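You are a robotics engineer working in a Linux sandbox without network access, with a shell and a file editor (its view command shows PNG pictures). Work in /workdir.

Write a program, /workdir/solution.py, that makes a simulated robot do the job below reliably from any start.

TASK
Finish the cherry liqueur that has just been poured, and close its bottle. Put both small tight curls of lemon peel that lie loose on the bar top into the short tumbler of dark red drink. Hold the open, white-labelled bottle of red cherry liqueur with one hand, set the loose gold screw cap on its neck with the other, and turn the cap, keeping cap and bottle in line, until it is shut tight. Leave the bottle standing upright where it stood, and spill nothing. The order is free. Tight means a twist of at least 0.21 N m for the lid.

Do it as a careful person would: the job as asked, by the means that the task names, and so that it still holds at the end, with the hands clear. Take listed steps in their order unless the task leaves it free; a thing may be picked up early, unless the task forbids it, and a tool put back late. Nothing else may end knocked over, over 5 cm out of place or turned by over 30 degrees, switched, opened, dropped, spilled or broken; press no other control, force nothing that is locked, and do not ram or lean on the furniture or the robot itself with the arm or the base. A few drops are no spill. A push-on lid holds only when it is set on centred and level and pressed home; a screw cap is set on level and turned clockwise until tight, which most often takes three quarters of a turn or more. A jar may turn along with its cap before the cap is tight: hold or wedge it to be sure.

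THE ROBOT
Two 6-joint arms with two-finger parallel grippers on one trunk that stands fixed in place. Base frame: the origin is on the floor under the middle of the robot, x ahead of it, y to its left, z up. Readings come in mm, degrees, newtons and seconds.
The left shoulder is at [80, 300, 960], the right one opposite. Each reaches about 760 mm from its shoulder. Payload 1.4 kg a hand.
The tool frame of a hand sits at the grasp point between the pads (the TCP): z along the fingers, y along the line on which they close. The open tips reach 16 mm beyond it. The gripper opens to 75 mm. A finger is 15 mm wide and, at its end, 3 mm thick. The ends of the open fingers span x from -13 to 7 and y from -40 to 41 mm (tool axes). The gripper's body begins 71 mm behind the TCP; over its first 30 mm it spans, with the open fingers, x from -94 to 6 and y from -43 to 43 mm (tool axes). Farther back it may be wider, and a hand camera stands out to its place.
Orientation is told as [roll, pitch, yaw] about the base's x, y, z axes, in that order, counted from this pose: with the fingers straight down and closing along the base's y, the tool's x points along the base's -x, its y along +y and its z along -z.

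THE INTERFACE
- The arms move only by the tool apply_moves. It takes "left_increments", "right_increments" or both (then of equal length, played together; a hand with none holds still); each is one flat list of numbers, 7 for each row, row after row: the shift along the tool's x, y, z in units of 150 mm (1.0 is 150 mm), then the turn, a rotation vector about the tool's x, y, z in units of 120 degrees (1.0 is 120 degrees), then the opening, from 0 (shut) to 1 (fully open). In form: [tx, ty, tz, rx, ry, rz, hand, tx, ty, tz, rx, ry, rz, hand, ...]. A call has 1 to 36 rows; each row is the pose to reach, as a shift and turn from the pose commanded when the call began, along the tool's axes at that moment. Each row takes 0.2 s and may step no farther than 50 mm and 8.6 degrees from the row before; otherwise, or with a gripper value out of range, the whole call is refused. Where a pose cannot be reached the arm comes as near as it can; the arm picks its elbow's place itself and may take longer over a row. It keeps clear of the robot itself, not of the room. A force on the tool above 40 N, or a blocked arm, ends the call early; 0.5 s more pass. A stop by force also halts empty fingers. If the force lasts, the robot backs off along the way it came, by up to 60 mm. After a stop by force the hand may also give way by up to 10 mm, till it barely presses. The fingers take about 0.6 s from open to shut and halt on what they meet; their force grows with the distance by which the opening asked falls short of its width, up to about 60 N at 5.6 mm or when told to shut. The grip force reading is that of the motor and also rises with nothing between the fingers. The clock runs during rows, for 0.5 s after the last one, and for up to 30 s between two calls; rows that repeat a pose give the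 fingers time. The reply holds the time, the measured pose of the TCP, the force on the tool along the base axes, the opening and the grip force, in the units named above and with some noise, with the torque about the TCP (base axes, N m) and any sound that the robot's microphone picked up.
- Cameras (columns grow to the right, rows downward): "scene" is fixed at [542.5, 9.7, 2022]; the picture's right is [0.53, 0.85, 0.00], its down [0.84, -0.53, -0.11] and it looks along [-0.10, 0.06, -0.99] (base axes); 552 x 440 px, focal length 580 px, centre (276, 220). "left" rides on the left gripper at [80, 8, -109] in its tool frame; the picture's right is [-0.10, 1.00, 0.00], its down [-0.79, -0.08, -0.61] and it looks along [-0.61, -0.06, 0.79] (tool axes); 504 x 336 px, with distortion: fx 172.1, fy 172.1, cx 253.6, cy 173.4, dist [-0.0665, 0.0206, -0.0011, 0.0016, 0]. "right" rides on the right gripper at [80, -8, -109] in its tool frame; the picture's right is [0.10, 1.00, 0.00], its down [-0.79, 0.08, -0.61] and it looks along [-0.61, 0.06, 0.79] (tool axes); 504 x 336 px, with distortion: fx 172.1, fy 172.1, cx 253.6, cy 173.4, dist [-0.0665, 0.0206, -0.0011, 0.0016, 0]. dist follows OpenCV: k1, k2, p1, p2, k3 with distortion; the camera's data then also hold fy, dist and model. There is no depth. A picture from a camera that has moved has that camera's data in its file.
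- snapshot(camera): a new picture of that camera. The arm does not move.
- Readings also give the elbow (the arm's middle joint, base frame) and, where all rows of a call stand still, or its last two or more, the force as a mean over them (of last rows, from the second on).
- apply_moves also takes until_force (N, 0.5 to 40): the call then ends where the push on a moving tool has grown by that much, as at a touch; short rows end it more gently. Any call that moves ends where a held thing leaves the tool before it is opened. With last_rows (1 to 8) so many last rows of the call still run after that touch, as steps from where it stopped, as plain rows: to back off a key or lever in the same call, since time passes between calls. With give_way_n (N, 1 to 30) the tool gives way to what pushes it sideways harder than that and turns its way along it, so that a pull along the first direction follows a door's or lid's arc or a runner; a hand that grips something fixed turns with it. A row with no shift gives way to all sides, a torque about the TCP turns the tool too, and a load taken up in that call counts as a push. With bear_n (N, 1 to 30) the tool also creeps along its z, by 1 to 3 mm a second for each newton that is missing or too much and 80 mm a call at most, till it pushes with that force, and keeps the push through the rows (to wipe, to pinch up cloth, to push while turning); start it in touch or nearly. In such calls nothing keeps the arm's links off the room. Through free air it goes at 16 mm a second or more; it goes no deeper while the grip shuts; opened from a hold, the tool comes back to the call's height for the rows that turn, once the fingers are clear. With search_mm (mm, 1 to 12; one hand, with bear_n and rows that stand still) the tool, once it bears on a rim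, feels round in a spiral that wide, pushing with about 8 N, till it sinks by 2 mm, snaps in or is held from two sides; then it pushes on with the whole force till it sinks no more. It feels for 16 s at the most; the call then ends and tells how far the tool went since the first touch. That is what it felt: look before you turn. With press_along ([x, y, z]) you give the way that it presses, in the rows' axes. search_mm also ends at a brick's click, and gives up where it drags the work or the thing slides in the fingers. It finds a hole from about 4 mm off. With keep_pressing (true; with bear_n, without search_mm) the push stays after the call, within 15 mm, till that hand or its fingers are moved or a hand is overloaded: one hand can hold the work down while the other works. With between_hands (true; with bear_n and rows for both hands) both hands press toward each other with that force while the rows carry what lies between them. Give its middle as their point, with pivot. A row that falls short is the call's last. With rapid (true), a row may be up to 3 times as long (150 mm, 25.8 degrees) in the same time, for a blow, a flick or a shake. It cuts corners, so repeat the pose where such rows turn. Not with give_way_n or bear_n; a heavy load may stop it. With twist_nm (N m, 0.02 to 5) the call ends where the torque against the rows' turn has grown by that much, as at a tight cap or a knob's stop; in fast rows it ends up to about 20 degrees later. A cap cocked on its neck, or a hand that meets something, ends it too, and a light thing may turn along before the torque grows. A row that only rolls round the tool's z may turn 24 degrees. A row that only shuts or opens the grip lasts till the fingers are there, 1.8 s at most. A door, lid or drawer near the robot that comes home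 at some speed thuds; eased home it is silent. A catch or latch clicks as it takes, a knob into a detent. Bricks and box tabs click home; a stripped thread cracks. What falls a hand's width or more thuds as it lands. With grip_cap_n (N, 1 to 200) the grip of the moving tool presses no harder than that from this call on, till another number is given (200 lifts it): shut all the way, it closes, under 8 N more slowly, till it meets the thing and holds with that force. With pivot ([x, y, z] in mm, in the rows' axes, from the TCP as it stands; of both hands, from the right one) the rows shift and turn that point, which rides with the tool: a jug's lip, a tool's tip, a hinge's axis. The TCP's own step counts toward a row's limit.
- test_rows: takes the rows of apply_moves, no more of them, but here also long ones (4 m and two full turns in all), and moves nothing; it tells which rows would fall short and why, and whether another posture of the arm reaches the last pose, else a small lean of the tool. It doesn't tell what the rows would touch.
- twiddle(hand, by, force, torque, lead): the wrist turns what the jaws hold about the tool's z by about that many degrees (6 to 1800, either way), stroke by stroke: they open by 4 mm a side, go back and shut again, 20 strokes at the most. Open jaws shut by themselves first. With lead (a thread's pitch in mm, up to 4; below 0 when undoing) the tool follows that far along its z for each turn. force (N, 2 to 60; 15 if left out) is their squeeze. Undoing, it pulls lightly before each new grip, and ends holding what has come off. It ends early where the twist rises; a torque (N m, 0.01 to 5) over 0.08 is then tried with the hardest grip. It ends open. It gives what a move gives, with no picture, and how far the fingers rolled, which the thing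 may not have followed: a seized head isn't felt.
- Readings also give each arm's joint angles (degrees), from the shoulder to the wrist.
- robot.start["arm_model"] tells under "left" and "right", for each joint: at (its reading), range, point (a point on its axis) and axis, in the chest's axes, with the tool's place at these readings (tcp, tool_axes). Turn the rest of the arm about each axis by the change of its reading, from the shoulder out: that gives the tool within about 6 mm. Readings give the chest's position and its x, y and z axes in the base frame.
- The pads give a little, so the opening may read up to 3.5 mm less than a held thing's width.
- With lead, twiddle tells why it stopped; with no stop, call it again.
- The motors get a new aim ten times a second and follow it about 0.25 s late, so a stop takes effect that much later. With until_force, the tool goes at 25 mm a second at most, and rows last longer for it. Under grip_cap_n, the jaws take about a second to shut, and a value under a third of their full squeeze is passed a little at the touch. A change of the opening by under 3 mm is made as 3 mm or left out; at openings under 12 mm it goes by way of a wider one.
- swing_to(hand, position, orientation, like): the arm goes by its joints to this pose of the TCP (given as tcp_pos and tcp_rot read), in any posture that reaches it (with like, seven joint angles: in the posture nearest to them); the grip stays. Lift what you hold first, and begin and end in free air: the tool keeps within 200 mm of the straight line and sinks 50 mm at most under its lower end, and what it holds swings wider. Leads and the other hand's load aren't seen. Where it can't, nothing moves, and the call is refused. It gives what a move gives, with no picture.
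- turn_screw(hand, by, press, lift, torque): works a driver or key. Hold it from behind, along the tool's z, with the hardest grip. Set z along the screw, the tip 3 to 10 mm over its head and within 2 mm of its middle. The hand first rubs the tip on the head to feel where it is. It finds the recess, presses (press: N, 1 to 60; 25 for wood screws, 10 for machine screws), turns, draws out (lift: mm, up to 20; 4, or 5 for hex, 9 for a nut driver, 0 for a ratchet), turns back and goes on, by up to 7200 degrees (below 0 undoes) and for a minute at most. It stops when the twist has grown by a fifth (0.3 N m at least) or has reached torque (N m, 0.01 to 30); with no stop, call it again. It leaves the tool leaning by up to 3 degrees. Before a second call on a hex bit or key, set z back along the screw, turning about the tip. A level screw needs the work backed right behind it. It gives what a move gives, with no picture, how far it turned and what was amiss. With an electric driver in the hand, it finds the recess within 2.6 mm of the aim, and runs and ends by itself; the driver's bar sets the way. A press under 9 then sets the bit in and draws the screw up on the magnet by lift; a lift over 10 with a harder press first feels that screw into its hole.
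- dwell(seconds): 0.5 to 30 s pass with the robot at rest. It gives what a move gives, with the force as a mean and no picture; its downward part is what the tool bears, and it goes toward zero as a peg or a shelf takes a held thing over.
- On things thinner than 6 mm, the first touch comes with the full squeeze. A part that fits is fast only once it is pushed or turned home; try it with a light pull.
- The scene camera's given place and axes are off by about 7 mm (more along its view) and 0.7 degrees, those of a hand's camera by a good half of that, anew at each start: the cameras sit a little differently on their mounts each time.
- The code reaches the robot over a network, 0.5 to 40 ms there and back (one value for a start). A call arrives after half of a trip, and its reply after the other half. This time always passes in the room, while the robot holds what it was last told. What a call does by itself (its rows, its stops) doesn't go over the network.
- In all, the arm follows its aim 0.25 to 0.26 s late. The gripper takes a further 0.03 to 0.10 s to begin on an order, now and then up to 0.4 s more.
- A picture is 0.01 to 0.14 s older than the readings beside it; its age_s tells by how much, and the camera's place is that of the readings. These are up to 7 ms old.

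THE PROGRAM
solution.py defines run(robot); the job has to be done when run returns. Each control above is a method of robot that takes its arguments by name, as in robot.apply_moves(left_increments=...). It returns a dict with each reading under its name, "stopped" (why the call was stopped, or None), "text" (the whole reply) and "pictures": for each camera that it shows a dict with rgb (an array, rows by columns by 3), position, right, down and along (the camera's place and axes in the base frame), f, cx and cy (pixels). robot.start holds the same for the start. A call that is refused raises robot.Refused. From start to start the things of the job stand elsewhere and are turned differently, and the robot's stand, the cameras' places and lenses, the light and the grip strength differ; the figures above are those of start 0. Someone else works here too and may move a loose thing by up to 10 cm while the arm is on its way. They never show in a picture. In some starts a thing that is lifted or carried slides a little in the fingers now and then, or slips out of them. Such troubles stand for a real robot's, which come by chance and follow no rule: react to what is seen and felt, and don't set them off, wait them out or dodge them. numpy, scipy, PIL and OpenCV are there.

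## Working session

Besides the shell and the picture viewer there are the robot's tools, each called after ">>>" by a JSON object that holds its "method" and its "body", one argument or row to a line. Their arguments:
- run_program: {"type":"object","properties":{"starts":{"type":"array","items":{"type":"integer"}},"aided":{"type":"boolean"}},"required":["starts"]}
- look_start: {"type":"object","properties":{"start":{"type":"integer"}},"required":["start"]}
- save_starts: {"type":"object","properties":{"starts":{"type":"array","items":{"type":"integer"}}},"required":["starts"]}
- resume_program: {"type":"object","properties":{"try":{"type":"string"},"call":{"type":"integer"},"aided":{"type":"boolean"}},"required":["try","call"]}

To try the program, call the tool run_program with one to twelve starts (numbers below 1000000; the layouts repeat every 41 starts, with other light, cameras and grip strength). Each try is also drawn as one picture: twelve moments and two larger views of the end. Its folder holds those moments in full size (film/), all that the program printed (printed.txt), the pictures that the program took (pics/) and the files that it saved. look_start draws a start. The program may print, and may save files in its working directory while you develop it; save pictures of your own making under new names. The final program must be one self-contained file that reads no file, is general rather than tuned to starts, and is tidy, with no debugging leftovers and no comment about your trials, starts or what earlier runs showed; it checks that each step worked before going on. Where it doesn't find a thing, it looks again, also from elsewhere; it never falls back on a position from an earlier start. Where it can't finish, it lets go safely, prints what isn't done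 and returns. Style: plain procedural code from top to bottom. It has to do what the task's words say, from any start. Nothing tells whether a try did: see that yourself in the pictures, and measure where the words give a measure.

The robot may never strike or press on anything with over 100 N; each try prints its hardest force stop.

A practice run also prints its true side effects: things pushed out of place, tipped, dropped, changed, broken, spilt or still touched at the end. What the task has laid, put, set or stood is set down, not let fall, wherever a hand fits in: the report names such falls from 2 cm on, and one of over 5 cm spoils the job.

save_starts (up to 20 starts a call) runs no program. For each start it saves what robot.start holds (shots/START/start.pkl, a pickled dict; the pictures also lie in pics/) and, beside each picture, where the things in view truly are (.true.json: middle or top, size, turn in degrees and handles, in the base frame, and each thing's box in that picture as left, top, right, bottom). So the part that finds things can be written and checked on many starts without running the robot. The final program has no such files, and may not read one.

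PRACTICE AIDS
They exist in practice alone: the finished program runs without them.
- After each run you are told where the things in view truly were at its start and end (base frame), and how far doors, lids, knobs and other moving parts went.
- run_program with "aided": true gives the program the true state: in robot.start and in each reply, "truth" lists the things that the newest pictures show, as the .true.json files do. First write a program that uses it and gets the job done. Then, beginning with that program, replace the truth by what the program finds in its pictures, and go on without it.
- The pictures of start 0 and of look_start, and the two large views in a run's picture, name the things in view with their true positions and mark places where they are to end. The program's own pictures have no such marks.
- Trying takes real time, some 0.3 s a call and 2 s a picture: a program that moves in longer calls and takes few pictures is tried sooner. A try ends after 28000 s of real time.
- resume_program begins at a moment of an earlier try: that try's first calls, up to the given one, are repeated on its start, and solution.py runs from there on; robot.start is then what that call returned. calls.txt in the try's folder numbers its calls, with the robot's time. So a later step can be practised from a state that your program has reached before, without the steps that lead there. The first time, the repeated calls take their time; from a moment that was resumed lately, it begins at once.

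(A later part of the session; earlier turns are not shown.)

```bash
cd /workdir/dev; cat p1_*.py
```

```text
"""Put two lemon curls into the tumbler and screw the cap onto the liqueur bottle.

Lengths are in mm, angles in degrees, places in the robot's base frame.
"""
import cv2
import numpy as np
from scipy.spatial.transform import Rotation

# The robot.
HANDS = ("left", "right")
CAMERAS = HANDS + ("scene",)
SIDE = {"left": 1.0, "right": -1.0}
OTHER = {"left": "right", "right": "left"}
JOINT_LOW = np.array([-140.0, -65, 22, -84, 10, -112])
JOINT_HIGH = np.array([160.0, 112, 168, 84, 170, 112])
FINGERS_DOWN = np.diag([-1.0, 1.0, -1.0])
WRIST_TO_TCP = np.array([44.0, 0.0, 166.25])
FULL_OPENING = 75.0
CAMERA_PLACE = np.array([80.0, 8.0, -109.0])
CAMERA_TILT = 37.7
# Edges of the left gripper as its camera sees them: both ends, and the way from dark to light.
FINGER_EDGES = np.array([[[8.9, 37.5, -50], [8.9, 37.5, -5], [0, -1, 0]],
                         [[8.9, 56.7, -50], [8.9, 44.6, -22], [0, 1, 0]],
                         [[8.9, 40.4, -14], [8.9, 39.9, 8], [0, 1, 0]],
                         [[-36.7, 37.5, -30], [-10.2, 37.5, 10], [0, -1, 0]]])
BODY_EDGE = np.array([[[-0.5, -17, -71], [-0.5, 0, -71], [-0.7, 0, 0.7]]])
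GRIPPER_EDGES = np.vstack([FINGER_EDGES, FINGER_EDGES * [1, -1, 1], BODY_EDGE, BODY_EDGE])
GRIPPER_MIDDLE = np.array([0.0, 0.0, -35.0])
DITHER = np.array([0.5, 1.1, -1.3, 1.2, 0.7, 0.7])
STIFFNESS = np.array([80, 80, 80, 11.4, 10.3, 10])    # of the joints, in N m per radian
# Likely size and mean of a hand camera's errors: its arm's six joint offsets, the TCP's
# error in the first posture, and the camera's shift and turn on its mount.
ERROR_SPREAD = np.array([0.4, 0.25, 0.3, 2.3, 1.5, 2.3, 1.6, 1.6, 1.6, 1.9, 2.1, 3.8, 0.32, 0.2, 0.2])
ERROR_MEAN = np.array([0, 0, 0, 0, 0, 0, -1.0, 0, 0, 0, -0.5, 0.8, 0.5, 0, 0])

# The bar and the things on it. Profiles are (height over the bar, radius).
BAR_Z = 920.0
STRIP_DEPTH = 280.0
BOTTLE_PROFILE = np.array([[0, 36], [105, 36], [120, 34.5], [135, 30], [160, 20.5],
                           [182, 13.5], [195, 12.5], [253, 12.5]])
BOTTLE_HEIGHT = 253.0
BOTTLE_WEIGHT = 6.0    # N
TUMBLER_PROFILE = np.array([[0, 36.5], [92, 38.5]])
TUMBLER_HEIGHT = 92.0
DRINK_HEIGHT = 26.5
CAP_RADIUS = 16.0
CAP_HEIGHT = 22.0
CURL_RADIUS = 8.0
UP = np.array([0.0, 0.0, 1.0])

# Grips: the point of the tool where the thing sits, and how wide the fingers open for it.
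PINCH_POINT = np.array([0.5, 0.0, 7.0])
FINGERTIP = np.array([0.0, 0.0, 16.0])
CAP_POINT = np.array([0.0, 0.0, 2.0])
NECK_POINT = np.array([0.0, 0.0, 4.0])
CURL_OPENING = 44.0
CAP_OPENING = 54.0
NECK_OPENING = 60.0
NECK_GRIP_HEIGHT = 190.0
CARRY_LIFT = 14.0
CARRY_TILT = 2.5
# Heights of the cap's middle: over the neck, on its rim, and slipped over it.
HOVER_HEIGHT = 277.0
RIM_HEIGHT = 264.0
SEATED_HEIGHT = 249.0
TIGHT_TWIST = 0.21    # N m
# How poorly a curl is held, by the angle from the fingers' closing line to its axis.
CURL_GRIP_COST = np.array([[0, 50], [10, 22], [18, 7], [30, 3], [42, 5], [50, 12], [57, 20], [65, 40], [75, 14],
                           [85, 2], [95, 0], [105, 2], [115, 13], [125, 40], [140, 50], [150, 28], [158, 28],
                           [168, 50]])
# A picture scores over this for a glass that is there, and under it for one that is not.
GLASS_SCORE = {"bottle": 1.5, "tumbler": 1.2}
# For each thing the squeeze in N, and the least and greatest width of a good grip.
GRIPS = {"curl": (4, 10, 36), "cap": (30, 28, 35), "bottle": (200, 18, 34)}

# Poses for the survey (see front_pose), and how much they vary when it is repeated.
SURVEY = np.array([[-70, 190, 45, 50, 15], [0, 150, -15, 25, -30], [130, 290, 30, 38, 15],
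                   [210, 250, -15, 45, -20], [200, 150, 15, 40, 0], [90, 150, 20, 70, 0]])
SURVEY_PLAY = np.array([50, 30, 12, 8, 10])

MOST_TRIES = 6
MOST_ROUNDS = 20
MOST_STROKES = 10

arms = {}    # per hand: commanded joints, opening, calibration
world = {}   # the robot, its last reply, the bar's edge and the things found


# ---------------------------------------------------------------- kinematics

def turn(axis, angle):
    """Rotation matrices about axis 0, 1 or 2."""
    angle = np.radians(angle)
    matrix = np.zeros(np.shape(angle) + (3, 3))
    i, j = (axis + 1) % 3, (axis + 2) % 3
    matrix[..., axis, axis] = 1
    matrix[..., i, i] = matrix[..., j, j] = np.cos(angle)
    matrix[..., j, i] = np.sin(angle)
    matrix[..., i, j] = -np.sin(angle)
    return matrix


def aim(yaw, pitch, roll=0.0):
    """Tool axes with the fingers raised by pitch from straight down, toward yaw."""
    return turn(2, yaw) @ turn(1, -np.asarray(pitch)) @ FINGERS_DOWN @ turn(2, roll)


def rotation_vector(matrix):
    return Rotation.from_matrix(matrix).as_rotvec(degrees=True)


def heading(vector):
    return np.degrees(np.arctan2(vector[..., 1], vector[..., 0]))


def direction(angle):
    return turn(2, angle)[..., 0]


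def length(vector):
    return np.linalg.norm(vector, axis=-1)


def at_height(place, height):
    """The point over place at this height over the bar."""
    return np.asarray(place) * [1, 1, 0] + UP * (BAR_Z + np.asarray(height)[..., None])


def arm_base(hand):
    return np.array([60.0, 300.0 * SIDE[hand], 960.0]) + arms[hand]["shift"]


def bearing(hand, place):
    return heading(place - arm_base(hand))


def chain(hand, joints):
    """TCP, tool axes and centres of the links' bulk for joint angles (..., 6)."""
    q = np.moveaxis(joints, -1, 0)
    swing = turn(2, -SIDE[hand] * q[0])
    shoulder = arm_base(hand) + 20 * swing[..., 0]
    elbow = shoulder + 264 * (swing @ turn(1, q[1]))[..., 2]
    forearm = swing @ turn(1, q[1] + q[2])
    crank = elbow - 60 * forearm[..., 0]
    knuckle = crank + 245 * forearm[..., 2]
    link = swing @ turn(1, q[1] + q[2] + q[3])
    wrist = knuckle + 74 * link[..., 2]
    axes = link @ turn(0, SIDE[hand] * (90 - q[4])) @ turn(2, -SIDE[hand] * q[5])
    bulk = [shoulder + (elbow - shoulder) * k for k in (0.55, 0.78, 1)]
    bulk += [crank + (knuckle - crank) * k for k in np.linspace(0, 1, 6)]
    bulk += [(knuckle + wrist) / 2, wrist, wrist - 55 * link[..., 0]]
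    return wrist + axes @ WRIST_TO_TCP, axes, np.stack(bulk, -2)


def tool_pose(hand, joints):
    return chain(hand, joints)[:2]


def solve_joints(hand, place, axes):
    """Joint angles for tool poses; NaN where the arm is too short."""
    wrist = place - axes @ WRIST_TO_TCP - arm_base(hand)
    swing = heading(wrist)
    local = turn(2, -swing) @ axes
    bend = -np.degrees(np.arcsin(np.clip(local[..., 1, 2], -1, 1)))
    pitch = (np.degrees(np.arctan2(local[..., 0, 2], local[..., 2, 2])) + 60) % 360 - 60
    roll = heading((turn(0, -bend) @ turn(1, -pitch) @ local)[..., 0])
    out = length(wrist[..., :2]) - 20 - 74 * np.sin(np.radians(pitch))
    high = wrist[..., 2] - 74 * np.cos(np.radians(pitch))
    forearm = np.hypot(245, 60)
    cosine = (out ** 2 + high ** 2 - 264 ** 2 - forearm ** 2) / (2 * 264 * forearm)
    fold = np.arccos(np.where(np.abs(cosine) <= 1, cosine, np.nan))
    shoulder = np.degrees(np.arctan2(out, high)
                          - np.arctan2(forearm * np.sin(fold), 264 + forearm * cosine))
    elbow = np.degrees(fold + np.arctan2(60, 245))
    side = SIDE[hand]
    return np.stack([-side * swing, shoulder, elbow, pitch - shoulder - elbow,
                     90 - side * bend, -side * roll], -1)


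def in_range(hand, joints):
    read = joints - arms[hand]["offset"]
    return ((read >= JOINT_LOW) & (read <= JOINT_HIGH)).all(-1)


def flex(joints):
    """How far the joints give under the arm's own weight, unseen by the motors."""
    upper, fore, link = np.moveaxis(np.radians(np.cumsum(joints[..., 1:4], -1)), -1, 0)
    bend, none = np.radians(joints[..., 4]), np.zeros_like(link)
    return np.stack([none, 0.21 * np.sin(upper) + 0.05 * np.sin(fore), 0.21 * np.sin(fore),
                     0.5 * np.sin(link), -0.28 * np.cos(bend) * np.cos(link), none], -1)


def motor_pose(hand, joints):
    """The tool's pose as the robot reckons it for these joint angles."""
    return tool_pose(hand, joints - flex(joints))


def sag(hand, joints, weight):
    """How far the joints give way under a weight at the TCP."""
    nudged = tool_pose(hand, joints[..., None, :] + 0.1 * np.eye(6))[0]
    levers = (nudged[..., 2] - tool_pose(hand, joints)[0][..., 2:]) / np.radians(0.1) / 1000
    return np.degrees(weight * levers / STIFFNESS)


def read_joints(hand):
    """The joints' angles but for their offsets, from the TCP reading, which is finer than their own."""
    reply = world["reply"]
    axes = Rotation.from_euler("xyz", reply[hand + "_tcp_rot"], degrees=True).as_matrix()
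    joints = solve_joints(hand, reply[hand + "_tcp_pos"] + arms[hand]["shift"], axes @ FINGERS_DOWN)
    coarse = np.delete(reply[hand + "_joint angles"], 2)
    joints = joints if np.abs(joints - coarse).max() < 1 else coarse
    return joints + flex(joints)


def true_joints(hand):
    return read_joints(hand) + arms[hand]["offset"]


def true_pose(hand):
    return tool_pose(hand, true_joints(hand))


def true_yaw(hand):
    return heading(true_pose(hand)[1][:, 2])


def aimed_joints(hand):
    return arms[hand]["command"] + arms[hand]["offset"]


# ----------------------------------------------------------------- clearance

def finger_points(opening):
    """Points on the outline of both fingers, in tool axes."""
    points = []
    for z, top in ((15, -4), (6, -10), (-4, -18), (-17, -29), (-30, -41), (-44, -59), (-58, -92)):
        thickness = 3 + (15 - z) * 0.27
        for side in (-1, 1):
            inner, outer = side * opening / 2, side * (opening / 2 + thickness)
            points += [[6, inner, z], [6, outer, z], [top, inner, z],
                       [(top + 6) / 2, (inner + outer) / 2, z]]
    return np.array(points)


def arm_spheres(hand, joints, opening):
    """Centres and radii of spheres that stand for the arm; the fingers come first."""
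    place, axes, bulk = chain(hand, joints)
    fingers = finger_points(opening)
    body = [[x, y, z, 8] for x in (-86, -58, -30, -2) for y in (-35, -12, 12, 35) for z in (-72, -93)]
    body += [[-44, 0, z, 33] for z in (-110, -135)]
    body += [[x, 0, -114, 7] for x in (5, 25, 45, 62)] + [[83, 8 * SIDE[hand], -112, 19]]
    body = np.array(body, float)
    local = np.vstack([fingers, body[:, :3]])
    centres = place[..., None, :] + local @ np.swapaxes(axes, -1, -2)
    radii = np.concatenate([np.zeros(len(fingers)), body[:, 3], np.full(bulk.shape[-2], 40.0)])
    return np.concatenate([centres, bulk], -2), radii


def corner_distance(a, b):
    """Signed distance to the quadrant a < 0, b < 0."""
    return np.hypot(np.maximum(a, 0), np.maximum(b, 0)) + np.minimum(np.maximum(a, b), 0)


def depth_on_bar(place):
    return place @ direction(world["bar_heading"]) - world["bar_edge"]


def thing_distance(name, place, points):
    radial = length(points[..., :2] - place[:2])
    height = points[..., 2] - BAR_Z
    if name == "bottle":
        return corner_distance(radial - np.interp(height, *BOTTLE_PROFILE.T), height - BOTTLE_HEIGHT - 4)
    if name == "tumbler":
        wall = np.abs(radial - np.interp(height, *TUMBLER_PROFILE.T)) - 1.5
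        return np.minimum(corner_distance(wall, height - TUMBLER_HEIGHT),
                          corner_distance(radial - 35, height - DRINK_HEIGHT))
    return corner_distance(radial - CAP_RADIUS, height - CAP_HEIGHT)


def clearance(hand, joints, opening, ignore=(), things=None, partner=None):
    """Least distance of the arm from the room, the things, the other arm and its own first axis.

    ignore names things to leave out; "bar" in it lets the fingers alone touch the bar.
    partner gives the other arm's joints in place of its present ones.
    """
    points, radii = arm_spheres(hand, joints, opening)
    depth, height = depth_on_bar(points), points[..., 2] - BAR_Z
    gap = corner_distance(-depth, height)
    if "bar" in ignore:
        gap[..., radii == 0] = np.inf
    gap = np.minimum(gap, corner_distance(world["free_depth"] - depth, height - 310))
    gap = np.minimum(gap, corner_distance(points[..., 0] - 205, height + 10))
    gap = np.minimum(gap, length(points[..., :2]) - 70)
    for name, place in (world["things"] if things is None else things).items():
        if name not in ignore:
            gap = np.minimum(gap, thing_distance(name, place, points))
    wrist_out = ((points[..., -2, :] - arm_base(hand)) * direction(-SIDE[hand] * joints[..., 0])).sum(-1)
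    gap = np.minimum((gap - radii).min(-1), wrist_out - 45)
    other = OTHER[hand]
    if other not in ignore:
        theirs, their_radii = arm_spheres(other, aimed_joints(other) if partner is None else partner,
                                          arms[other]["opening"])
        square = (points ** 2).sum(-1)[..., None] + (theirs ** 2).sum(-1) - 2 * points @ theirs.T
        apart = (np.sqrt(np.maximum(square, 0)) - their_radii).min(-1) - radii
        gap = np.minimum(gap, apart.min(-1) - 10)
    return gap


# -------------------------------------------------------------------- motion

def spaced(hand, path, step):
    """The joint path after its first point, cut into rows of at most step."""
    rows = []
    for start, end in zip(path[:-1], path[1:]):
        places, axes = tool_pose(hand, np.linspace(start, end, 9))
        turned = length(rotation_vector(np.swapaxes(axes[:-1], 1, 2) @ axes[1:])).max()
        count = 8 * max(length(np.diff(places, axis=0)).max() / step, turned / 7.5)
        rows += list(np.linspace(start, end, int(count) + 2)[1:])
    return np.array(rows)


def follow(hand, path, step=40.0, **options):
    """Move through true joint angles. Returns the reason if the move was stopped."""
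    arm = arms[hand]
    if not np.isfinite(path).all():
        return "out of reach"
    rows = spaced(hand, np.vstack([arm["command"], np.asarray(path) - arm["offset"]]), step)
    for first in range(0, len(rows), 36):
        part = rows[first:first + 36]
        origin, frame = motor_pose(hand, arm["command"])
        places, axes = motor_pose(hand, part)
        increments = np.column_stack([(places - origin) @ frame / 150,
                                      rotation_vector(frame.T @ axes) / 120,
                                      np.full(len(part), arm["asked"] / FULL_OPENING)])
        world["reply"] = world["robot"].apply_moves(
            **{hand + "_increments": increments.ravel().tolist()}, **options)
        arm["command"] = part[-1]
        if world["reply"]["stopped"] or "out of reach" in world["reply"]["text"]:
            arm["command"] = read_joints(hand)
            return world["reply"]["stopped"] or "out of reach"
    return None


def rocking(sizes):
    """Swings to and fro that keep the joints from sticking, one row for each size."""
    return (sizes * (-1) ** np.arange(len(sizes)))[:, None] * DITHER


def shake(hand, joints):
    """Rock the joints about their aim, less and less, so that friction lets them settle there."""
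    return follow(hand, joints + rocking(np.append(np.linspace(1.3, 0.3, 14), 0)))


def settle(hand, joints, tolerance=1.5):
    """Bring the arm truly to joints, making up for its friction and sag."""
    goal, target = tool_pose(hand, joints)[0], joints
    for _ in range(3):
        stopped = shake(hand, target)
        if stopped or length(true_pose(hand)[0] - goal) < tolerance:
            return stopped
        target = target + np.clip(0.6 * (joints - true_joints(hand)), -1, 1)
    return None


def straight(hand, place):
    """Joint path that takes the TCP to place on a straight line, as far as the arm reaches."""
    origin, axes = tool_pose(hand, aimed_joints(hand))
    path = solve_joints(hand, np.linspace(origin, place, 2 + int(length(place - origin) / 25))[1:], axes)
    return path[np.logical_and.accumulate(in_range(hand, path))]


def set_grip(hand, opening, force=None):
    """Open or shut the fingers and return the width that they reach."""
    arms[hand]["asked"] = opening
    follow(hand, [aimed_joints(hand)], **({} if force is None else {"grip_cap_n": force}))
    arms[hand]["opening"] = world["reply"][hand + "_gripper_width"]
    return arms[hand]["opening"]


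def begin(robot):
    world.update(robot=robot, reply=robot.start, things={}, curl_axes={}, last_goal=None,
                 errors={camera: ERROR_MEAN * (camera in HANDS) for camera in CAMERAS},
                 calibrated=False, surveys=0, free_depth=0.0, deepest=STRIP_DEPTH + 25,
                 curls_added=0, afloat=False, capped=False, tight=False, home=None, bottle_turn=0.0)
    for hand in HANDS:
        arms[hand] = {"offset": np.zeros(6), "shift": np.zeros(3),
                      "asked": FULL_OPENING, "opening": FULL_OPENING,
                      "load": None, "source": None, "way_out": None, "setbacks": []}
        arms[hand]["command"] = arms[hand]["first_joints"] = read_joints(hand)
        arms[hand]["first_place"] = true_pose(hand)[0]
```

```bash
cd /workdir/dev; cat p8_*.py p7_*.py
```

```text
# ------------------------------------------------------------ picking, placing

def move(hand, path, step=40.0):
    stopped = follow(hand, path, step)
    require(not stopped, f"the {hand} hand was stopped: {stopped}")


def come_near(plan):
    """Go to the start of a planned approach."""
    require(plan is not NO_PLAN, "no way was found for the hand")
    world["last_goal"] = plan["hand"], plan["path"][-1]
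    require(travel(plan["hand"], plan["path"][0]), f"the {plan['hand']} hand did not get through")


def reach(plan):
    """Follow a planned approach and settle at its end."""
    come_near(plan)
    hand = plan["hand"]
    arms[hand]["way_out"] = tool_pose(hand, plan["path"][0])[0]
    move(hand, plan["path"], step=12)
    require(not settle(hand, plan["path"][-1]), f"the {hand} hand met something")


def withdraw(hand):
    """Take the hand back out of the place where it has been working."""
    goal, arms[hand]["way_out"] = arms[hand]["way_out"], None
    if goal is not None:
        path = straight(hand, goal)
        if len(path):
            follow(hand, path, step=15)


def leave_neck(hand):
    """Open the fingers that hold the neck, or the cap on it, and draw them back where there is most room."""
    release(hand, NECK_OPENING)
    place, axes = tool_pose(hand, aimed_joints(hand))
    slopes = np.array([0.0, 25, 50, 75])
    goals = place - 65 * (turn(2, heading(axes[:, 2])) @ turn(1, slopes))[..., 0]
    paths = solve_joints(hand, np.linspace(place, goals, 5, axis=1)[:, 1:], axes)
    best, _ = choose(hand, paths, 0.02 * slopes, NECK_OPENING, -50, 30)
    arms[hand]["way_out"] = goals[best or 0]
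    withdraw(hand)


def width(hand):
    return world["reply"][hand + "_gripper_width"]


def holds(hand):
    """Whether the fingers are as far apart as their load should keep them."""
    _, least, most = GRIPS[arms[hand]["load"].split()[0]]
    return least < width(hand) < most


def grasp(hand, name, force=None):
    arms[hand]["load"] = name
    set_grip(hand, 0, force or GRIPS[name.split()[0]][0])
    require(holds(hand), f"the fingers missed the {name}")


def release(hand, opening):
    set_grip(hand, opening)
    arms[hand]["load"] = arms[hand]["source"] = None


def pick(hand, name, planner):
    """Take up a curl or the cap as planner(place) finds best, going by a last look from close by."""
    plan = planner(world["things"][name])
    require(plan is not NO_PLAN, f"the {name} is out of reach")
    set_grip(hand, plan["opening"])
    if plan["pitch"] < 60:
        come_near(plan)
    else:
        goal = plan_look(hand, name, plan["yaw"])
        require(goal is not None and travel(hand, goal), f"there is no room to look at the {name}")
    place = locate(name, take_view(hand))
    require(place is not None, f"the {name} is no longer where it was")
    places, axes = tool_pose(hand, plan["path"])
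    path = solve_joints(hand, places + place - world["things"][name], axes)
    world["things"][name] = place
    if in_range(hand, path).all():
        plan = {**plan, "path": path}
    else:
        plan = cheapest([planner(place), {**plan, "cost": 1000}])
    reach(plan)
    grasp(hand, name)
    arms[hand]["source"] = plan, world["things"].pop(name)
    withdraw(hand)
    require(holds(hand), f"the {name} slipped out of the fingers")


def put(plan, spot):
    reach(plan)
    hand = plan["hand"]
    name = arms[hand]["load"]
    require(holds(hand), f"the {name} slipped out of the fingers")
    release(hand, plan["opening"])
    world["things"][name] = spot
    withdraw(hand)


def relay(plan, name):
    """Move a small thing to the planned spot, where it is easier to take."""
    hand = plan["hand"]
    park(OTHER[hand])
    if name == "cap":
        pick(hand, name, lambda place: plan_pinch(hand, name, place, [plan["pitch"]]))
        put(plan_pinch(hand, name, plan["spot"], [plan["pitch"]]), plan["spot"])
    else:
        pick(hand, name, lambda place: plan_curl_pinch(hand, name, place))
        put(plan_pinch(hand, name, plan["spot"]), plan["spot"])


def let_go():
    """Put back what the hands still carry, open them and draw them out of the work."""
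    for hand in sorted(HANDS, key=lambda hand: arms[hand]["load"] == "bottle"):
        arm = arms[hand]
        source, arm["source"] = arm["source"], None
        if source and holds(hand):
            withdraw(hand)
            put(*source)
        elif arm["load"] and true_pose(hand)[0][2] > BAR_Z + 150:
            leave_neck(hand)
        else:
            if arm["load"]:
                release(hand, CURL_OPENING)
            withdraw(hand)


# ------------------------------------------------------------------ the curls

def loose_curls():
    return [name for name in world["things"] if name.startswith("curl")]


def plan_curl(name):
    """The pinch on a curl by a hand that also reaches the tumbler, or else a move to a better spot."""
    releases = {hand: plan_release(hand, 34, ignore=(OTHER[hand],))["cost"] for hand in HANDS}

    def best_pinch(place):
        pinches = [plan_curl_pinch(hand, name, place, ignore=(OTHER[hand],))
                   for hand in HANDS if releases[hand] < np.inf]
        return cheapest([{**pinch, "cost": pinch["cost"] + releases[pinch["hand"]]}
                         for pinch in pinches if pinch is not NO_PLAN])

    direct = best_pinch(world["things"][name])
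    return direct if direct is not NO_PLAN else plan_relay(name, (60, 110), best_pinch)


def rake(name):
    """Roll a curl nearer under the shut fingers, stroke by stroke, till it can be pinched well."""
    plan = cheapest([plan_rake(hand, name) for hand in HANDS])
    require(plan is not NO_PLAN, "a curl is out of reach")
    hand = plan["hand"]
    park(OTHER[hand])
    set_grip(hand, 0, GRIPS["curl"][0])
    for _ in range(MOST_STROKES):
        come_near(plan_rake(hand, name))
        world["curl_axes"][name], place = fit_curl([take_view(hand)], world["things"][name])
        require(length(place - world["things"][name]) < 45, "the curl is no longer where it was")
        world["things"][name] = place
        if plan_curl_pinch(hand, name, place)["cost"] < 20:
            break
        plan = plan_rake(hand, name)
        require(plan is not NO_PLAN, "a curl is out of reach")
        start, axes = tool_pose(hand, plan["path"][-1])
        above = solve_joints(hand, start + 11 * UP, axes)
        reach({**plan, "path": [*plan["path"][:-1], above]})
        rolled = (start + axes @ FINGERTIP - place) @ direction(plan["yaw"]) - 4
        end = start - rolled * (direction(plan["yaw"]) + axes[:, 2])
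        stroke = np.vstack([np.linspace(start + 9 * UP, start - 4 * UP, 7), np.linspace(start - 4 * UP, end + UP, 20)])
        arms[hand]["way_out"] = end + 35 * UP
        move(hand, solve_joints(hand, stroke, axes) + aimed_joints(hand) - above + rocking(np.full(27, 0.3)))
        withdraw(hand)
        world["things"][name] = place - rolled * direction(plan["yaw"])


def add_curl(hand, name):
    park(OTHER[hand])
    pick(hand, name, lambda place: plan_curl_pinch(hand, name, place))
    plan = plan_release(hand, width(hand) + 10)
    come_near(plan)
    confirm("tumbler", OTHER[hand])
    require(holds(hand), "the curl slipped out of the fingers")
    world["curls_added"] += 1
    reach(plan)
    release(hand, plan["opening"])
    shake(hand, aimed_joints(hand))
    withdraw(hand)


def add_curls():
    require(loose_curls(), "a curl is not in sight")
    while loose_curls():
        plan = cheapest([{**plan_curl(name), "name": name} for name in loose_curls()])
        if plan["cost"] == np.inf:
            return rake(plan["name"])
        if "spot" in plan:
            return relay(plan, plan["name"])
        add_curl(plan["hand"], plan["name"])


# ----------------------------------------------------------------- the bottle

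def take_neck(plan):
    require(plan is not NO_PLAN, "the bottle cannot be held")
    hand = plan["hand"]
    park(OTHER[hand])
    set_grip(hand, NECK_OPENING)
    come_near(plan)
    confirm("bottle", OTHER[hand])
    reach(plan)
    grasp(hand, "bottle")


def carry_bottle(spot, twist):
    """Lift the bottle a little and stand it on spot, turned by about twist.

    The soft arm is aimed as much higher as the weight pulls it down. It must not come
    to rest so far from its aim, so the whole way is one call.
    """
    start = world["things"]["bottle"]
    plan = cheapest([plan_carry(hand, spot, twist) for hand in HANDS])
    take_neck(plan)
    hand = plan["hand"]
    if world["home"] is None:
        world["home"] = start
    rows = np.arange(1, 35)
    borne = np.clip(np.minimum(rows, 34 - rows) / 6, 0, 1)
    share = np.clip((rows - 7) / 19, 0, 1)
    yaws = plan["yaw"] + share * (plan["end_yaw"] - plan["yaw"])
    line = carry_line(hand, carry_way(start, spot, plan["bulge"], share), yaws,
                      plan["pitch"] + CARRY_TILT * borne, CARRY_LIFT * borne)
    trim = aimed_joints(hand) - plan["path"][-1]
    first_yaw = true_yaw(hand)
    stopped = follow(hand, line + trim + sag(hand, line, BOTTLE_WEIGHT * borne[:, None]) + rocking(0.5 * borne), 45)
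    world["bottle_turn"] += true_yaw(hand) - first_yaw
    require(holds(hand) and not stopped, "the bottle slipped in the fingers")
    shake(hand, aimed_joints(hand))
    world["things"]["bottle"] = spot
    leave_neck(hand)


def return_bottle():
    carry_bottle(world["home"], -world["bottle_turn"])


# -------------------------------------------------------------------- looking

def require(condition, trouble):
    if not condition:
        raise RuntimeError(trouble)


def take_view(camera):
    """A new picture, with the camera's place corrected as far as it is known."""
    view = make_view(camera, world["robot"].snapshot(camera=camera)["pictures"][camera])
    view["arms"] = {hand: read_joints(hand) for hand in HANDS}
    view["openings"] = {hand: arms[hand]["opening"] for hand in HANDS}
    view["mount"] = view["place"], view["axes"]
    if camera in HANDS:
        tool, frame = motor_pose(camera, view["arms"][camera])
        view["mount"] = (view["place"] + arms[camera]["shift"] - tool) @ frame, view["axes"] @ frame
    view["place"], view["axes"] = camera_pose(view, world["errors"][camera])
    prepare(view)
    return view


def survey():
    """Pictures of the bar from both hands in varied poses, and from the scene camera."""
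    world["free_depth"] = 0.0
    random = np.random.default_rng(world["surveys"])
    wishes = SURVEY + min(world["surveys"], 1) * SURVEY_PLAY * random.uniform(-1, 1, SURVEY.shape)
    world["surveys"] += 1
    views = []
    for hand in HANDS:
        for wish in wishes:
            goal = front_pose(hand, *wish)
            if goal is not None and travel(hand, goal):
                views.append(take_view(hand))
        park(hand)
    return views + [take_view("scene")]


def learn_cameras(views):
    for hand in HANDS:
        own = [view for view in views if view["camera"] == hand]
        require(len(own) >= 3, f"the {hand} hand has no room to look round")
        arms[hand]["gripper"] = find_gripper(hand, own)
    calibrate(views, np.zeros((0, 3)), (8, 6, 4, 3, 2))
    marks = [place for place, owners in yellow_things(views, 13) if len(owners) >= 4]
    calibrate(views, np.reshape(marks, (-1, 3)), (8, 5, 3, 2, 2))
    world["bar_edge"] = find_mat(views, [world["bar_heading"]],
                                 world["bar_edge"] + np.arange(-40.0, 41), (3, 6))[1]
    world["calibrated"] = True


def find_things(views):
    """Note where the bottle, the tumbler and the loose cap and curls are."""
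    things, places = world["things"], strip_places()
    for name in ("bottle", "tumbler"):
        place = find_glass(name, views, places)
        require(glass_evidence(name, views, place) > 0, f"the {name} is not in sight")
        things[name] = place
        places = places[length(places - things[name]) > 62]
    loose = [(at_height(place, 0), [views[index] for index in owners])
             for place, owners in yellow_things(views) if len(owners) >= 4]
    things = {name: things[name] for name in ("bottle", "tumbler")}
    for index, (place, showing) in enumerate(sorted(loose, key=lambda pair: -cap_likeness(*pair))):
        if index == 0 and cap_likeness(place, showing) > 0.58:
            things["cap"] = place
        else:
            things[f"curl {index}"] = place
            world["curl_axes"][f"curl {index}"] = fit_curl(showing, place)[0]
    world["things"] = things
    world["afloat"] = peel_afloat(views, things["tumbler"])
    world["capped"] = "cap" not in things and cap_on_neck(views, things["bottle"])
    world["deepest"] = max(world["deepest"], *(depth_on_bar(place) + 30 for place in things.values()))
    world["free_depth"] = world["deepest"]


def confirm(name, watcher):
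    """Make sure that the bottle or tumbler has not been moved; if no camera shows it, the watcher seeks a view."""
    evidence = glass_evidence(name, [take_view(camera) for camera in CAMERAS], world["things"][name])
    if abs(evidence) < 0.3:
        for wish in SURVEY:
            goal = front_pose(watcher, *wish)
            if abs(evidence) < 0.3 and goal is not None and travel(watcher, goal):
                evidence += glass_evidence(name, [take_view(watcher)], world["things"][name])
        require(park(watcher), f"the {watcher} hand did not get out of the way")
    require(evidence >= 0, f"the {name} is no longer where it was")


def plan_look(hand, name, yaw):
    """Joints from which the hand's camera looks down on a small thing from close by, about along yaw."""
    swing, distance, slope, below = grid(range(-60, 61, 15), (150, 180, 220, 260), (45, 35, 25), (18, 28, 8))
    target = at_height(world["things"][name], 10)
    cameras = target - distance[:, None] * (turn(2, yaw + swing) @ turn(1, slope))[..., 0]
    axes = aim(yaw + swing, 90 - CAMERA_TILT - slope + below)
    poses = solve_joints(hand, cameras - axes @ (CAMERA_PLACE * [1, SIDE[hand], 1]), axes)
    sight = np.linspace(target, cameras, 20)
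    gaps = [thing_distance(glass, world["things"][glass], sight) for glass in ("bottle", "tumbler")]
    poses[np.min(gaps, axis=(0, 1)) < 15] = np.nan
    costs = 0.15 * np.abs(swing) + 0.1 * distance + 0.4 * (45 - slope) + 0.25 * np.abs(below - 18)
    best, _ = choose(hand, poses[:, None], costs, arms[hand]["opening"], 15, 30)
    return None if best is None else poses[best]


def locate(name, view):
    """Where the view shows a curl or the cap, near its noted place; None if it is not there."""
    place = world["things"][name]
    spot = nearest_blob(view, place, CAP_HEIGHT / 2)
    if name != "cap":
        axis, spot = fit_curl([view], place)
        if abs((axis - world["curl_axes"][name] + 90) % 180 - 90) > 25:
            return None
    return spot if length(spot - place) < 16 else None
```

```bash
cd /workdir; ls runs | tail -30; ls runs/050_start302; cat dev/d.sh; cat dev/dbg.py; cat runs/050_start302/printed.txt | head -30
```

```text
044_start137
044_start138
045_start128
046_start128
047_start134
048_start139
048_start140
048_start141
048_start143
048_start144
048_start145
048_start146
048_start147
048_start189
048_start265
048_start300
048_start301
049_start140
050_start140
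050_start302
050_start303
050_start304
050_start305
050_start306
050_start307
050_start308
050_start309
050_start310
050_start311
050_start312
calls.txt
detail.txt
film
film.png
log.pkl
pics
printed.txt
settle.pkl
solution.py
grep -v -E "turn|settle|survey$|near [a-z]|confirm|held [cb]|released|in tumbler|TRUTH cap .* 1012" ../runs/$1/detail.txt | cut -c1-${2:-170}


# ======== DEBUG
import pickle, time
np.set_printoptions(suppress=True, precision=1, linewidth=220)
NAMES = {'liqueur bottle': 'bottle', 'tumbler': 'tumbler', 'lid': 'cap', 'lemon twist': 'curl'}
LOG = []; CALLS = [0]; LAST = {}; DETAIL = open('detail.txt', 'w')
def say(*a): print(f"[{CALLS[0]} {world['reply']['clock']:.0f}]", *a, file=DETAIL, flush=True)
plain_print = print
SAID = set()
def print(*a, **k):
    if 'file' in k or str(a) not in SAID: plain_print(*a, **k)
    SAID.add(str(a))
    if 'file' not in k: say(*a)
def truths(r):
    T = {}
    for x in r.get('truth', []):
        if x['name'] in NAMES: T.setdefault(NAMES[x['name']], []).append(np.array(x['centre'] + [x['yaw'], x['tilt']]))
    return T
def truth_now(camera='scene'): return truths(world['robot'].snapshot(camera=camera))
class Counting:
    def __init__(s, robot): s.robot = robot; s.start = robot.start; s.Refused = robot.Refused; s.last = None
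    def apply_moves(s, **k): CALLS[0] += 1; return s.robot.apply_moves(**k)
    def dwell(s, **k): CALLS[0] += 1; return s.robot.dwell(**k)
    def snapshot(s, **k):
        CALLS[0] += 1; s.last = s.robot.snapshot(**k)
        for n, L in truths(s.last).items():
            for t in L:
                old = LAST.setdefault(n, [])
                if not old or min(length((t - o)[:3]) + 0.5 * abs(t[4] - o[4]) for o in old) > 5:
                    say('   TRUTH', n, t); old.append(t)
        return s.last
def keep(view, **k):
    v = {a: b for a, b in view.items() if a in ('camera', 'lens', 'distortion', 'place', 'axes', 'arms', 'openings', 'mount')}
    v['rgb'] = view['rgb'].astype(np.uint8)
    v['state'] = pickle.dumps((arms, {a: b for a, b in world.items() if a not in ('robot', 'reply')}))
    v.update(k, call=CALLS[0])
    with open('log.pkl', 'ab') as f: pickle.dump(v, f)
plain_view = take_view
def take_view(camera):
    import sys
    if sys._getframe(1).f_code.co_name in ('pick', 'rake'): world['tag'] = 'near'
    v = plain_view(camera); v['truth'] = truths(world['robot'].last); keep(v, tag=world.get('tag', ''), truth=v['truth']); return v
def tagged(f, tag):
    def g(*a, **k):
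        world['tag'] = tag(*a); say(world['tag'])
        try: return f(*a, **k)
        finally: world['tag'] = ''
    return g
survey = tagged(survey, lambda *a: 'survey'); confirm = tagged(confirm, lambda n, w: 'confirm ' + n)
note = tagged(lambda hand, tag: take_view(hand), lambda h, t: t)
def nearest(name, p):
    T = LAST.get(name.split()[0], [])
    return (p - min(T[-9:], key=lambda t: length((t[:3] - p)[:2]))[:3])[:2] if T and p is not None else p
plain_locate = locate
def locate(name, view, *a):
    p = plain_locate(name, view, *a); say('  locate', name, view['camera'], 'err', nearest(name, p), 'old', nearest(name, world['things'][name])); return p
plain_find = find_things
def find_things(views):
    plain_find(views); say('  found', {n: nearest(n, p).round().tolist() for n, p in world['things'].items()}, 'capped', world['capped'])
plain_evidence = glass_evidence
def glass_evidence(name, views, place):
    if len(views) <= 3: say('  evidence', name, ['%.2f' % plain_evidence(name, [v], place) for v in views])
    return plain_evidence(name, views, place)
plain_grasp = grasp
def grasp(hand, name, **k):
    try: plain_grasp(hand, name, **k)
    finally: say('  grasp', name, hand, 'w', width(hand), 'F', world['reply'][hand + '_gripper_force'], 'tcp', true_pose(hand)[0])
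plain_follow = follow
def follow(hand, path, step=40.0, **options):
    r = plain_follow(hand, path, step, **options)
    if r: say('  STOP', hand, r[:70], 'F', world['reply'][hand + '_force'], 'q', read_joints(hand))
    return r
plain_settle = settle; plain_shake = shake; ERRS = []
def shake(hand, joints):
    r = plain_shake(hand, joints); ERRS.append((joints, true_joints(hand))); return r
def settle(hand, joints, *a):
    ERRS.clear(); r = plain_settle(hand, joints, *a); g = tool_pose(hand, joints)[0]
    say('    settle', hand, 'q', joints.round(), *[tool_pose(hand, q)[0] - g for _, q in ERRS])
    with open('settle.pkl', 'ab') as f: pickle.dump((hand, joints, list(ERRS)), f)
    return r
plain_seat = seat_cap
def seat_cap(hand, neck, *a):
    note(hand, 'hover'); c = CALLS[0]; n = plain_seat(hand, neck, *a); say('  seated', CALLS[0] - c, 'calls, shift', n - neck, 'height', cap_middle(hand)[2] - 920); note(hand, 'seated'); return n
plain_twist = twist_between
def twist_between(hand):
    r = world['reply']; say('    turn', 'yaw %.0f' % true_yaw(hand), 'M %.2f %.2f' % (r[hand + '_moment'][2], r[OTHER[hand] + '_moment'][2]), width(hand), cap_middle(hand)); return plain_twist(hand)
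plain_run = run
def run(robot): plain_run(Counting(robot))
def resume(robot, run, call):
    f = open(f'/workdir/runs/{run}/log.pkl', 'rb')
    while True:
        v = pickle.load(f)
        if v['call'] == call: break
    a, w = pickle.loads(v['state']); arms.update(a); world.update(w, robot=Counting(robot)); CALLS[0] = call; world['reply'] = world['robot'].dwell(seconds=0.5)
Trouble: the cap did not find the neck
Done.
```

```bash
cd /workdir/dev; cat p6_*.py p3_*.py
```

```text
# --------------------------------------------------------------- grip planning

NO_PLAN = {"cost": np.inf}


def cheapest(plans):
    return min(plans, key=lambda plan: plan["cost"], default=NO_PLAN)


def plan_approach(hand, places, point, poses, costs, opening, least, ample, distance=60.0, **options):
    """The best straight approach that brings a point of the tool to one of places.

    poses holds the candidates' yaw, pitch, roll and the slope that the hand comes down on.
    """
    yaw, pitch, roll, slope = np.broadcast_arrays(*poses)
    axes = aim(yaw, pitch, roll)
    back = (turn(2, yaw) @ turn(1, slope))[..., 0] * -distance
    steps = np.linspace(1, 0, 4)[:, None] * back[:, None]
    paths = solve_joints(hand, (places - axes @ point)[:, None] + steps, axes[:, None])
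    strain = np.maximum(42 - paths[..., 2], 0) + np.maximum(np.abs(paths[..., 4] - 90) - 60, 0)
    best, cost = choose(hand, paths, costs + 0.3 * strain.max(-1), opening, least, ample, **options)
    if best is None:
        return NO_PLAN
    return {"cost": cost, "hand": hand, "path": paths[best], "opening": opening,
            "yaw": yaw[best], "pitch": pitch[best], "roll": roll[best]}


def plan_pinch(hand, name, place, pitches=range(5, 81, 5), rolls=(0,), axis=None, ignore=(), **options):
    """A fingertip grip on a curl or the cap at place; axis is the heading of a curl's axis."""
    swing, pitch, roll, slope = grid(range(-90, 91, 6), pitches, rolls, (90, 45))
    yaw = bearing(hand, place) + swing
    closing = aim(yaw, pitch, roll)[..., 1]
    tilt = np.degrees(np.arcsin(np.abs(closing[:, 2])))
    costs = 0.06 * np.abs(swing) + 0.15 * np.abs(pitch - 25) + 0.05 * np.abs(roll) + tilt + 3 * (slope < 90)
    if axis is not None:
        costs += np.interp((axis - heading(closing)) % 180, *CURL_GRIP_COST.T)
    height, opening = (CAP_HEIGHT / 2, CAP_OPENING) if name == "cap" else (CURL_RADIUS, CURL_OPENING)
    level = tilt < 10
    return plan_approach(hand, at_height(place, height), PINCH_POINT,
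                         (yaw[level], pitch[level], roll[level], slope[level]), costs[level],
                         opening, 2, 16, ignore=("bar", name, *ignore), **options)


def plan_curl_pinch(hand, name, place, **options):
    return plan_pinch(hand, name, place, rolls=(0, -10, 10, -20, 20, -50, 50, -90, 90),
                      axis=world["curl_axes"][name], **options)


def plan_side_grip(hand, place, pitch, **options):
    """A grip on the standing cap from the side, as needed to turn it on the neck."""
    swing, slope = grid(range(-70, 71, 10), (45, 75, 20))
    return plan_approach(hand, at_height(place, CAP_HEIGHT / 2), CAP_POINT,
                         (bearing(hand, place) + swing, pitch, 0, slope),
                         0.06 * np.abs(swing) + 0.05 * np.abs(slope - 45), CAP_OPENING, 6, 16,
                         ignore=("bar", "cap"), **options)


def plan_rake(hand, name):
    """How to lay the shut fingers over a curl that is too far off for a pinch, their tip well beyond it."""
    place = world["things"][name]
    swing, pitch, roll, height = grid(range(-30, 31, 10), range(54, 67, 3), (-90, -75, 75, 90), range(2, 14))
    yaw, beyond = bearing(hand, place) + swing, (2 * CURL_RADIUS + 1 - height) * np.tan(np.radians(pitch))
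    return plan_approach(hand, at_height(place + beyond[:, None] * direction(yaw), height), FINGERTIP,
                         (yaw, pitch, roll, 55), 0.25 * np.abs(swing) - 0.1 * np.abs(roll) - 1.5 * beyond, 0, 3, 6,
                         distance=68.0, ignore=("bar", name, OTHER[hand]))


def plan_release(hand, opening, **options):
    """The lowest pose in the tumbler's mouth at which the fingers can let go of a curl."""
    tumbler = world["things"]["tumbler"]
    swing, pitch, height, ahead, slope = grid(range(-60, 61, 15), range(5, 96, 10), range(50, 121, 7),
                                              (-10, 0, 10), (90, 45))
    yaw = bearing(hand, tumbler) + swing
    places = at_height(tumbler + ahead[:, None] * direction(yaw), height)
    costs = 0.3 * (height - 50) + 0.05 * np.abs(swing) + 0.3 * np.abs(ahead) + 2 * (slope < 90)
    return plan_approach(hand, places, PINCH_POINT, (yaw, pitch, 0, slope), costs, opening, 7, 11, **options)


def free_spots(name, depths, radius):
    """Places on the strip with room for the named thing."""
    normal = direction(world["bar_heading"])
    depth, across = grid(depths, np.arange(-450, 451, 40))
    spots = BAR_Z * UP + (world["bar_edge"] + depth)[:, None] * normal + across[:, None] * np.cross(UP, normal)
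    return spots[room_at(name, spots) > radius]


def room_at(name, spots):
    """Distance from spots to the nearest other thing."""
    gaps = [length((spots - place)[..., :2]) - (40 if other in ("bottle", "tumbler") else CAP_RADIUS)
            for other, place in world["things"].items() if other != name]
    return np.min(gaps, axis=0)


def plan_relay(name, depths, plan_next, things=None):
    """How to move a small thing to a spot where plan_next(spot) finds a grip on it."""
    place = world["things"][name]
    grips = [plan_pinch(hand, name, place, [pitch], things=things) for hand in HANDS for pitch in (15, 25, 35, 45)]
    if name != "cap":
        grips += [plan_curl_pinch(hand, name, place) for hand in HANDS]
    spots = free_spots(name, depths, 45)
    spots = sorted(((plan_next(spot)["cost"] + 0.02 * length(spot - place), spot) for spot in spots),
                   key=lambda pair: pair[0])
    best = NO_PLAN
    for cost, spot in spots:
        for grip in grips:
            if cost + grip["cost"] < best["cost"]:
                pitches = [grip["pitch"]] if name == "cap" else range(5, 81, 5)
                end = plan_pinch(grip["hand"], name, spot, pitches, things=things)
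                best = cheapest([best, {**grip, "cost": cost + grip["cost"] + end["cost"], "spot": spot}])
    return best


def plan_neck_grip(hand, place, yaws, costs, **options):
    yaw, pitch = grid(yaws, (100, 108, 92))
    things = {**world["things"], "bottle": place}
    return plan_approach(hand, at_height(place, NECK_GRIP_HEIGHT), NECK_POINT, (yaw, pitch, 0, 0),
                         np.repeat(costs, 3) + 0.2 * np.abs(pitch - 100), NECK_OPENING, 6, 12,
                         distance=70.0, things=things, **options)


def carry_way(start, end, bulge, share):
    """Places at each share of the way from start to end, which bows out sideways by bulge."""
    aside = bulge * direction(heading(end - start) + 90)
    return start + share[:, None] * (end - start) + np.sin(np.pi * share)[:, None] * aside


def carry_line(hand, places, yaws, pitch, lift):
    """Joints for the gripped neck with the bottle over each of places."""
    axes = aim(yaws, pitch)
    return solve_joints(hand, at_height(places, NECK_GRIP_HEIGHT + lift) - axes @ NECK_POINT, axes)


def plan_carry(hand, spot, twist):
    """How to move the bottle to spot, turning it by about twist."""
    place, share = world["things"]["bottle"], np.linspace(0, 1, 20)
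    ways = {bulge: carry_way(place, spot, bulge, share) for bulge in (0, 25, -25, 50, -50, 80, -80)}
    ways = {bulge: way for bulge, way in ways.items()
            if room_at("bottle", way).min() > min(55, room_at("bottle", way[[0, -1]]).min() - 1)
            and depth_on_bar(way).min() > min(45, depth_on_bar(way[[0, -1]]).min() - 1)
            and depth_on_bar(way).max() < max(STRIP_DEPTH - 40, depth_on_bar(way[[0, -1]]).max() + 1)}
    best = NO_PLAN
    for swing in (0, -15, 15, -30, 30, -45, 45) if ways else ():
        yaw = bearing(hand, place) + swing
        grip = plan_neck_grip(hand, place, [yaw], [0.1 * abs(swing)])
        if grip["cost"] >= best["cost"]:
            continue
        changes = np.arange(-60.0, 61, 10)
        end = plan_neck_grip(hand, spot, yaw + twist + changes, 0.25 * np.abs(changes))
        if grip["cost"] + end["cost"] < best["cost"]:
            yaws = yaw + share * (end["yaw"] - yaw)
            lines = [carry_line(hand, way, yaws, grip["pitch"], 20) for way in ways.values()]
            index, cost = choose(hand, np.array(lines), 0.15 * np.abs(list(ways)), 25, 10, 20, ignore=("bottle",))
            if index is not None:
                best = cheapest([best, {**grip, "cost": grip["cost"] + end["cost"] + cost,
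                                        "end_yaw": end["yaw"], "bulge": list(ways)[index]}])
    return best


def turning_poses(hand, place, yaws, pitch, height):
    """Joints that hold the cap's middle at this height over place."""
    axes = aim(yaws, pitch)
    return solve_joints(hand, at_height(place, height) - axes @ CAP_POINT, axes)


def plan_strokes(hand, place, pitch, partner):
    """The widest run of yaws, from high to low, through which the hand can turn the cap on the neck."""
    yaws = bearing(hand, place) + np.arange(90.0, -91, -5)
    poses = turning_poses(hand, place, yaws, pitch, SEATED_HEIGHT)
    hovers = turning_poses(hand, place, yaws, pitch, HOVER_HEIGHT)
    good = in_range(hand, poses) & in_range(hand, hovers) & (np.abs(poses[:, 4] - 90) < 70)
    things = {**world["things"], "bottle": place}
    good[good] = clearance(hand, poses[good], CAP_OPENING, things=things, partner=partner) >= 3
    runs = np.split(yaws, np.flatnonzero(np.diff(good)) + 1)[int(not good[0])::2]
    return max(runs, key=len, default=yaws[:0])


def plan_station(turner, place):
    """How the other hand holds the bottle at place while the turner screws the cap on."""
    holder = OTHER[turner]
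    away = np.arange(-30.0, 61, 10)
    hold = plan_neck_grip(holder, place, bearing(holder, place) - SIDE[holder] * away,
                          0.15 * np.abs(away - 40), ignore=(turner,))
    if hold is NO_PLAN:
        return NO_PLAN
    plans = []
    for pitch in (72, 80):
        yaws = plan_strokes(turner, place, pitch, hold["path"][-1])
        if len(yaws) >= 7:
            cost = hold["cost"] + 500 / min(5 * len(yaws), 90) + 0.2 * (80 - pitch)
            plans.append({"cost": cost, "turner": turner, "hold": hold, "pitch": pitch, "place": place,
                          "yaws": yaws[:19]})
    return cheapest(plans)


def plan_cap_fetch(station):
    """The turner's side grip on the cap, or else the move that brings the cap within such a grip."""
    things = {**world["things"], "bottle": station["place"]}

    def side_grip(place):
        holder = station["hold"]["hand"]
        if SIDE[holder] * (bearing(holder, place) - bearing(holder, station["place"])) > 0:
            return NO_PLAN
        return plan_side_grip(station["turner"], place, station["pitch"], things=things,
                              partner=station["hold"]["path"][-1])

    direct = side_grip(world["things"]["cap"]) if "cap" in world["things"] else {"cost": 0}
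    return direct if direct is not NO_PLAN else plan_relay("cap", (55,), side_grip, things)


def plan_capping():
    """Where to cap the bottle and with which hands; it is moved only if that helps much."""
    place = world["things"]["bottle"]
    stations = []
    for spot in [place, *free_spots("bottle", (50, 85, 120, 160), 60)]:
        effort = 0 if spot is place else 25 + 0.03 * length(spot - place)
        stations += [{**station, "cost": station["cost"] + effort}
                     for station in (plan_station(turner, spot) for turner in HANDS) if station is not NO_PLAN]
    best = NO_PLAN
    for station in sorted(stations, key=lambda plan: plan["cost"]):
        if station["cost"] + 8 >= best["cost"]:
            break
        carry = {"cost": 0}
        if station["place"] is not place:
            carry = cheapest([plan_carry(hand, station["place"], 0) for hand in HANDS])
        if station["cost"] + 0.3 * carry["cost"] < best["cost"]:
            cost = station["cost"] + 0.3 * carry["cost"] + 0.5 * plan_cap_fetch(station)["cost"]
            best = cheapest([best, {**station, "cost": cost}])
    return best


# ------------------------------------------------------------------ planning

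def grid(*ranges):
    """All combinations of the ranges' values, one flat array for each range."""
    return [values.ravel().astype(float) for values in np.meshgrid(*ranges, indexing="ij")]


def span(a, b):
    """Roughly how far the arm sweeps between two sets of joint angles."""
    return length((a - b) * [8, 7, 5, 3, 3, 1.5])


def choose(hand, paths, costs, opening, least, ample, **options):
    """Index and total cost of the best of paths (n, poses, 6), or (None, inf).

    A path must keep least clear of everything; each mm short of ample adds 1 to its cost.
    Paths that end near a pose where something went wrong cost more.
    """
    costs = costs + sum(10 * (span(paths[:, -1], pose) < 100) for pose in arms[hand]["setbacks"])
    usable = np.flatnonzero(in_range(hand, paths).all(-1))
    usable = usable[np.argsort(costs[usable], kind="stable")]
    best, lowest = None, np.inf
    size = max(1, 200 // paths.shape[1])
    for first in range(0, len(usable), size):
        part = usable[first:first + size]
        if costs[part[0]] >= lowest:
            break
        gaps = clearance(hand, paths[part], opening, **options).min(-1)
        totals = np.where(gaps >= least, costs[part] + np.maximum(ample - gaps, 0), np.inf)
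        if totals.min() < lowest:
            best, lowest = part[totals.argmin()], totals.min()
    return best, lowest


def route(hand, goal):
    """Joint path from the arm's pose to goal through free air, or None.

    Trees of free moves grow from both ends till they meet. A load stays over the bar if it can.
    """
    start, opening, loaded = aimed_joints(hand), arms[hand]["opening"], arms[hand]["load"] is not None
    ends = clearance(hand, np.array([start, goal]), opening)
    brink = min(25, *(depth_on_bar(tool_pose(hand, np.array([start, goal]))[0]) - 3))
    random = np.random.default_rng(0)

    def advance(a, b):
        line = np.linspace(a, b, 3 + int(span(a, b) / 14))
        need = np.minimum(ends[0] - 2 + 0.12 * span(line, start), ends[1] - 2 + 0.12 * span(line, goal))
        free = clearance(hand, line, opening) >= np.minimum(need, margin)
        free &= (depth_on_bar(tool_pose(hand, line)[0]) >= brink) | (not over_bar)
        return line[:np.argmin(np.append(free, False))], free.all()

    def shortened(path):
        ahead = next(k for k in range(len(path) - 1, 0, -1) if k == 1 or advance(path[0], path[k])[1])
        return [path[ahead], *(shortened(path[ahead:]) if ahead < len(path) - 1 else [])]

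    for margin, over_bar, count in ((25, loaded, 100), (12, loaded, 400), (12, False, 600)):
        if advance(start, goal)[1]:
            return [goal]
        trees = [[start]], [[goal]]
        for draw in range(count):
            spread = random.uniform(0.1, 0.6 + draw / 150) * np.array([25, 30, 30, 30, 35, 15])
            target = start + random.uniform() * (goal - start) + spread * random.normal(size=6)
            target = np.clip(target, JOINT_LOW + 6, JOINT_HIGH - 6)
            for tree in trees[::(-1) ** draw]:
                branch = min(tree, key=lambda path: span(path[-1], target))
                line, met = advance(branch[-1], target)
                if len(line) < 3:
                    break
                target = line[-1 if met else 2 * len(line) // 3]
                tree.append([*branch, line[len(line) // 3], target])
            else:
                if met:
                    return shortened(trees[0][-1] + trees[1][-1][-2::-1])
    return None


def travel(hand, goal):
    """Go to goal through free air and come to rest. Tells whether the arm got there."""
    path = route(hand, goal)
    if path is None:
        return False
    return follow(hand, [*np.repeat(path, 2, axis=0), *[goal] * 6]) is None


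def front_pose(hand, inward, height, yaw, pitch, roll, depth=0.0):
    """Joints for a pose in front of the bar, as like the one asked for as there is room for.

    inward, yaw and roll count toward the robot's middle, from the arm's base and the bar's normal.
    """
    normal, side = direction(world["bar_heading"]), -SIDE[hand]
    back, shift, rise, tilt = grid(np.arange(0, 420, 20), (-60, 0, 60), (-80, -40, 0, 40), (0, 12, 24))
    places = (at_height(arm_base(hand), height + rise)
              + (depth - back - depth_on_bar(arm_base(hand)))[:, None] * normal
              + (side * (inward + shift))[:, None] * np.cross(UP, normal))
    poses = solve_joints(hand, places, aim(world["bar_heading"] + side * yaw, pitch + tilt, side * roll))
    costs = 0.1 * back + 0.15 * np.abs(shift) + 0.2 * np.abs(rise) + 0.6 * tilt
    best, _ = choose(hand, poses[:, None], costs, arms[hand]["opening"], 20, 40)
    return None if best is None else poses[best]


def park(hand):
    goal = front_pose(hand, -60, 130, 10, 25, 0, depth=-150)
    return goal is not None and travel(hand, goal)


def leave_start(hand):
    """Draw the hand back from the bar and raise it above the bar's top."""
    place = tool_pose(hand, aimed_joints(hand))[0]
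    points, radii = arm_spheres(hand, aimed_joints(hand), FULL_OPENING)
    back = np.clip((depth_on_bar(points) + radii).max() + 20, 0, max(place[0] - 228, 0))
    place = place - back * direction(world["bar_heading"])
    for goal in (place, np.maximum(place, [-np.inf, -np.inf, BAR_Z + 50])):
        path = straight(hand, goal)
        if len(path):
            follow(hand, path, step=25)
```

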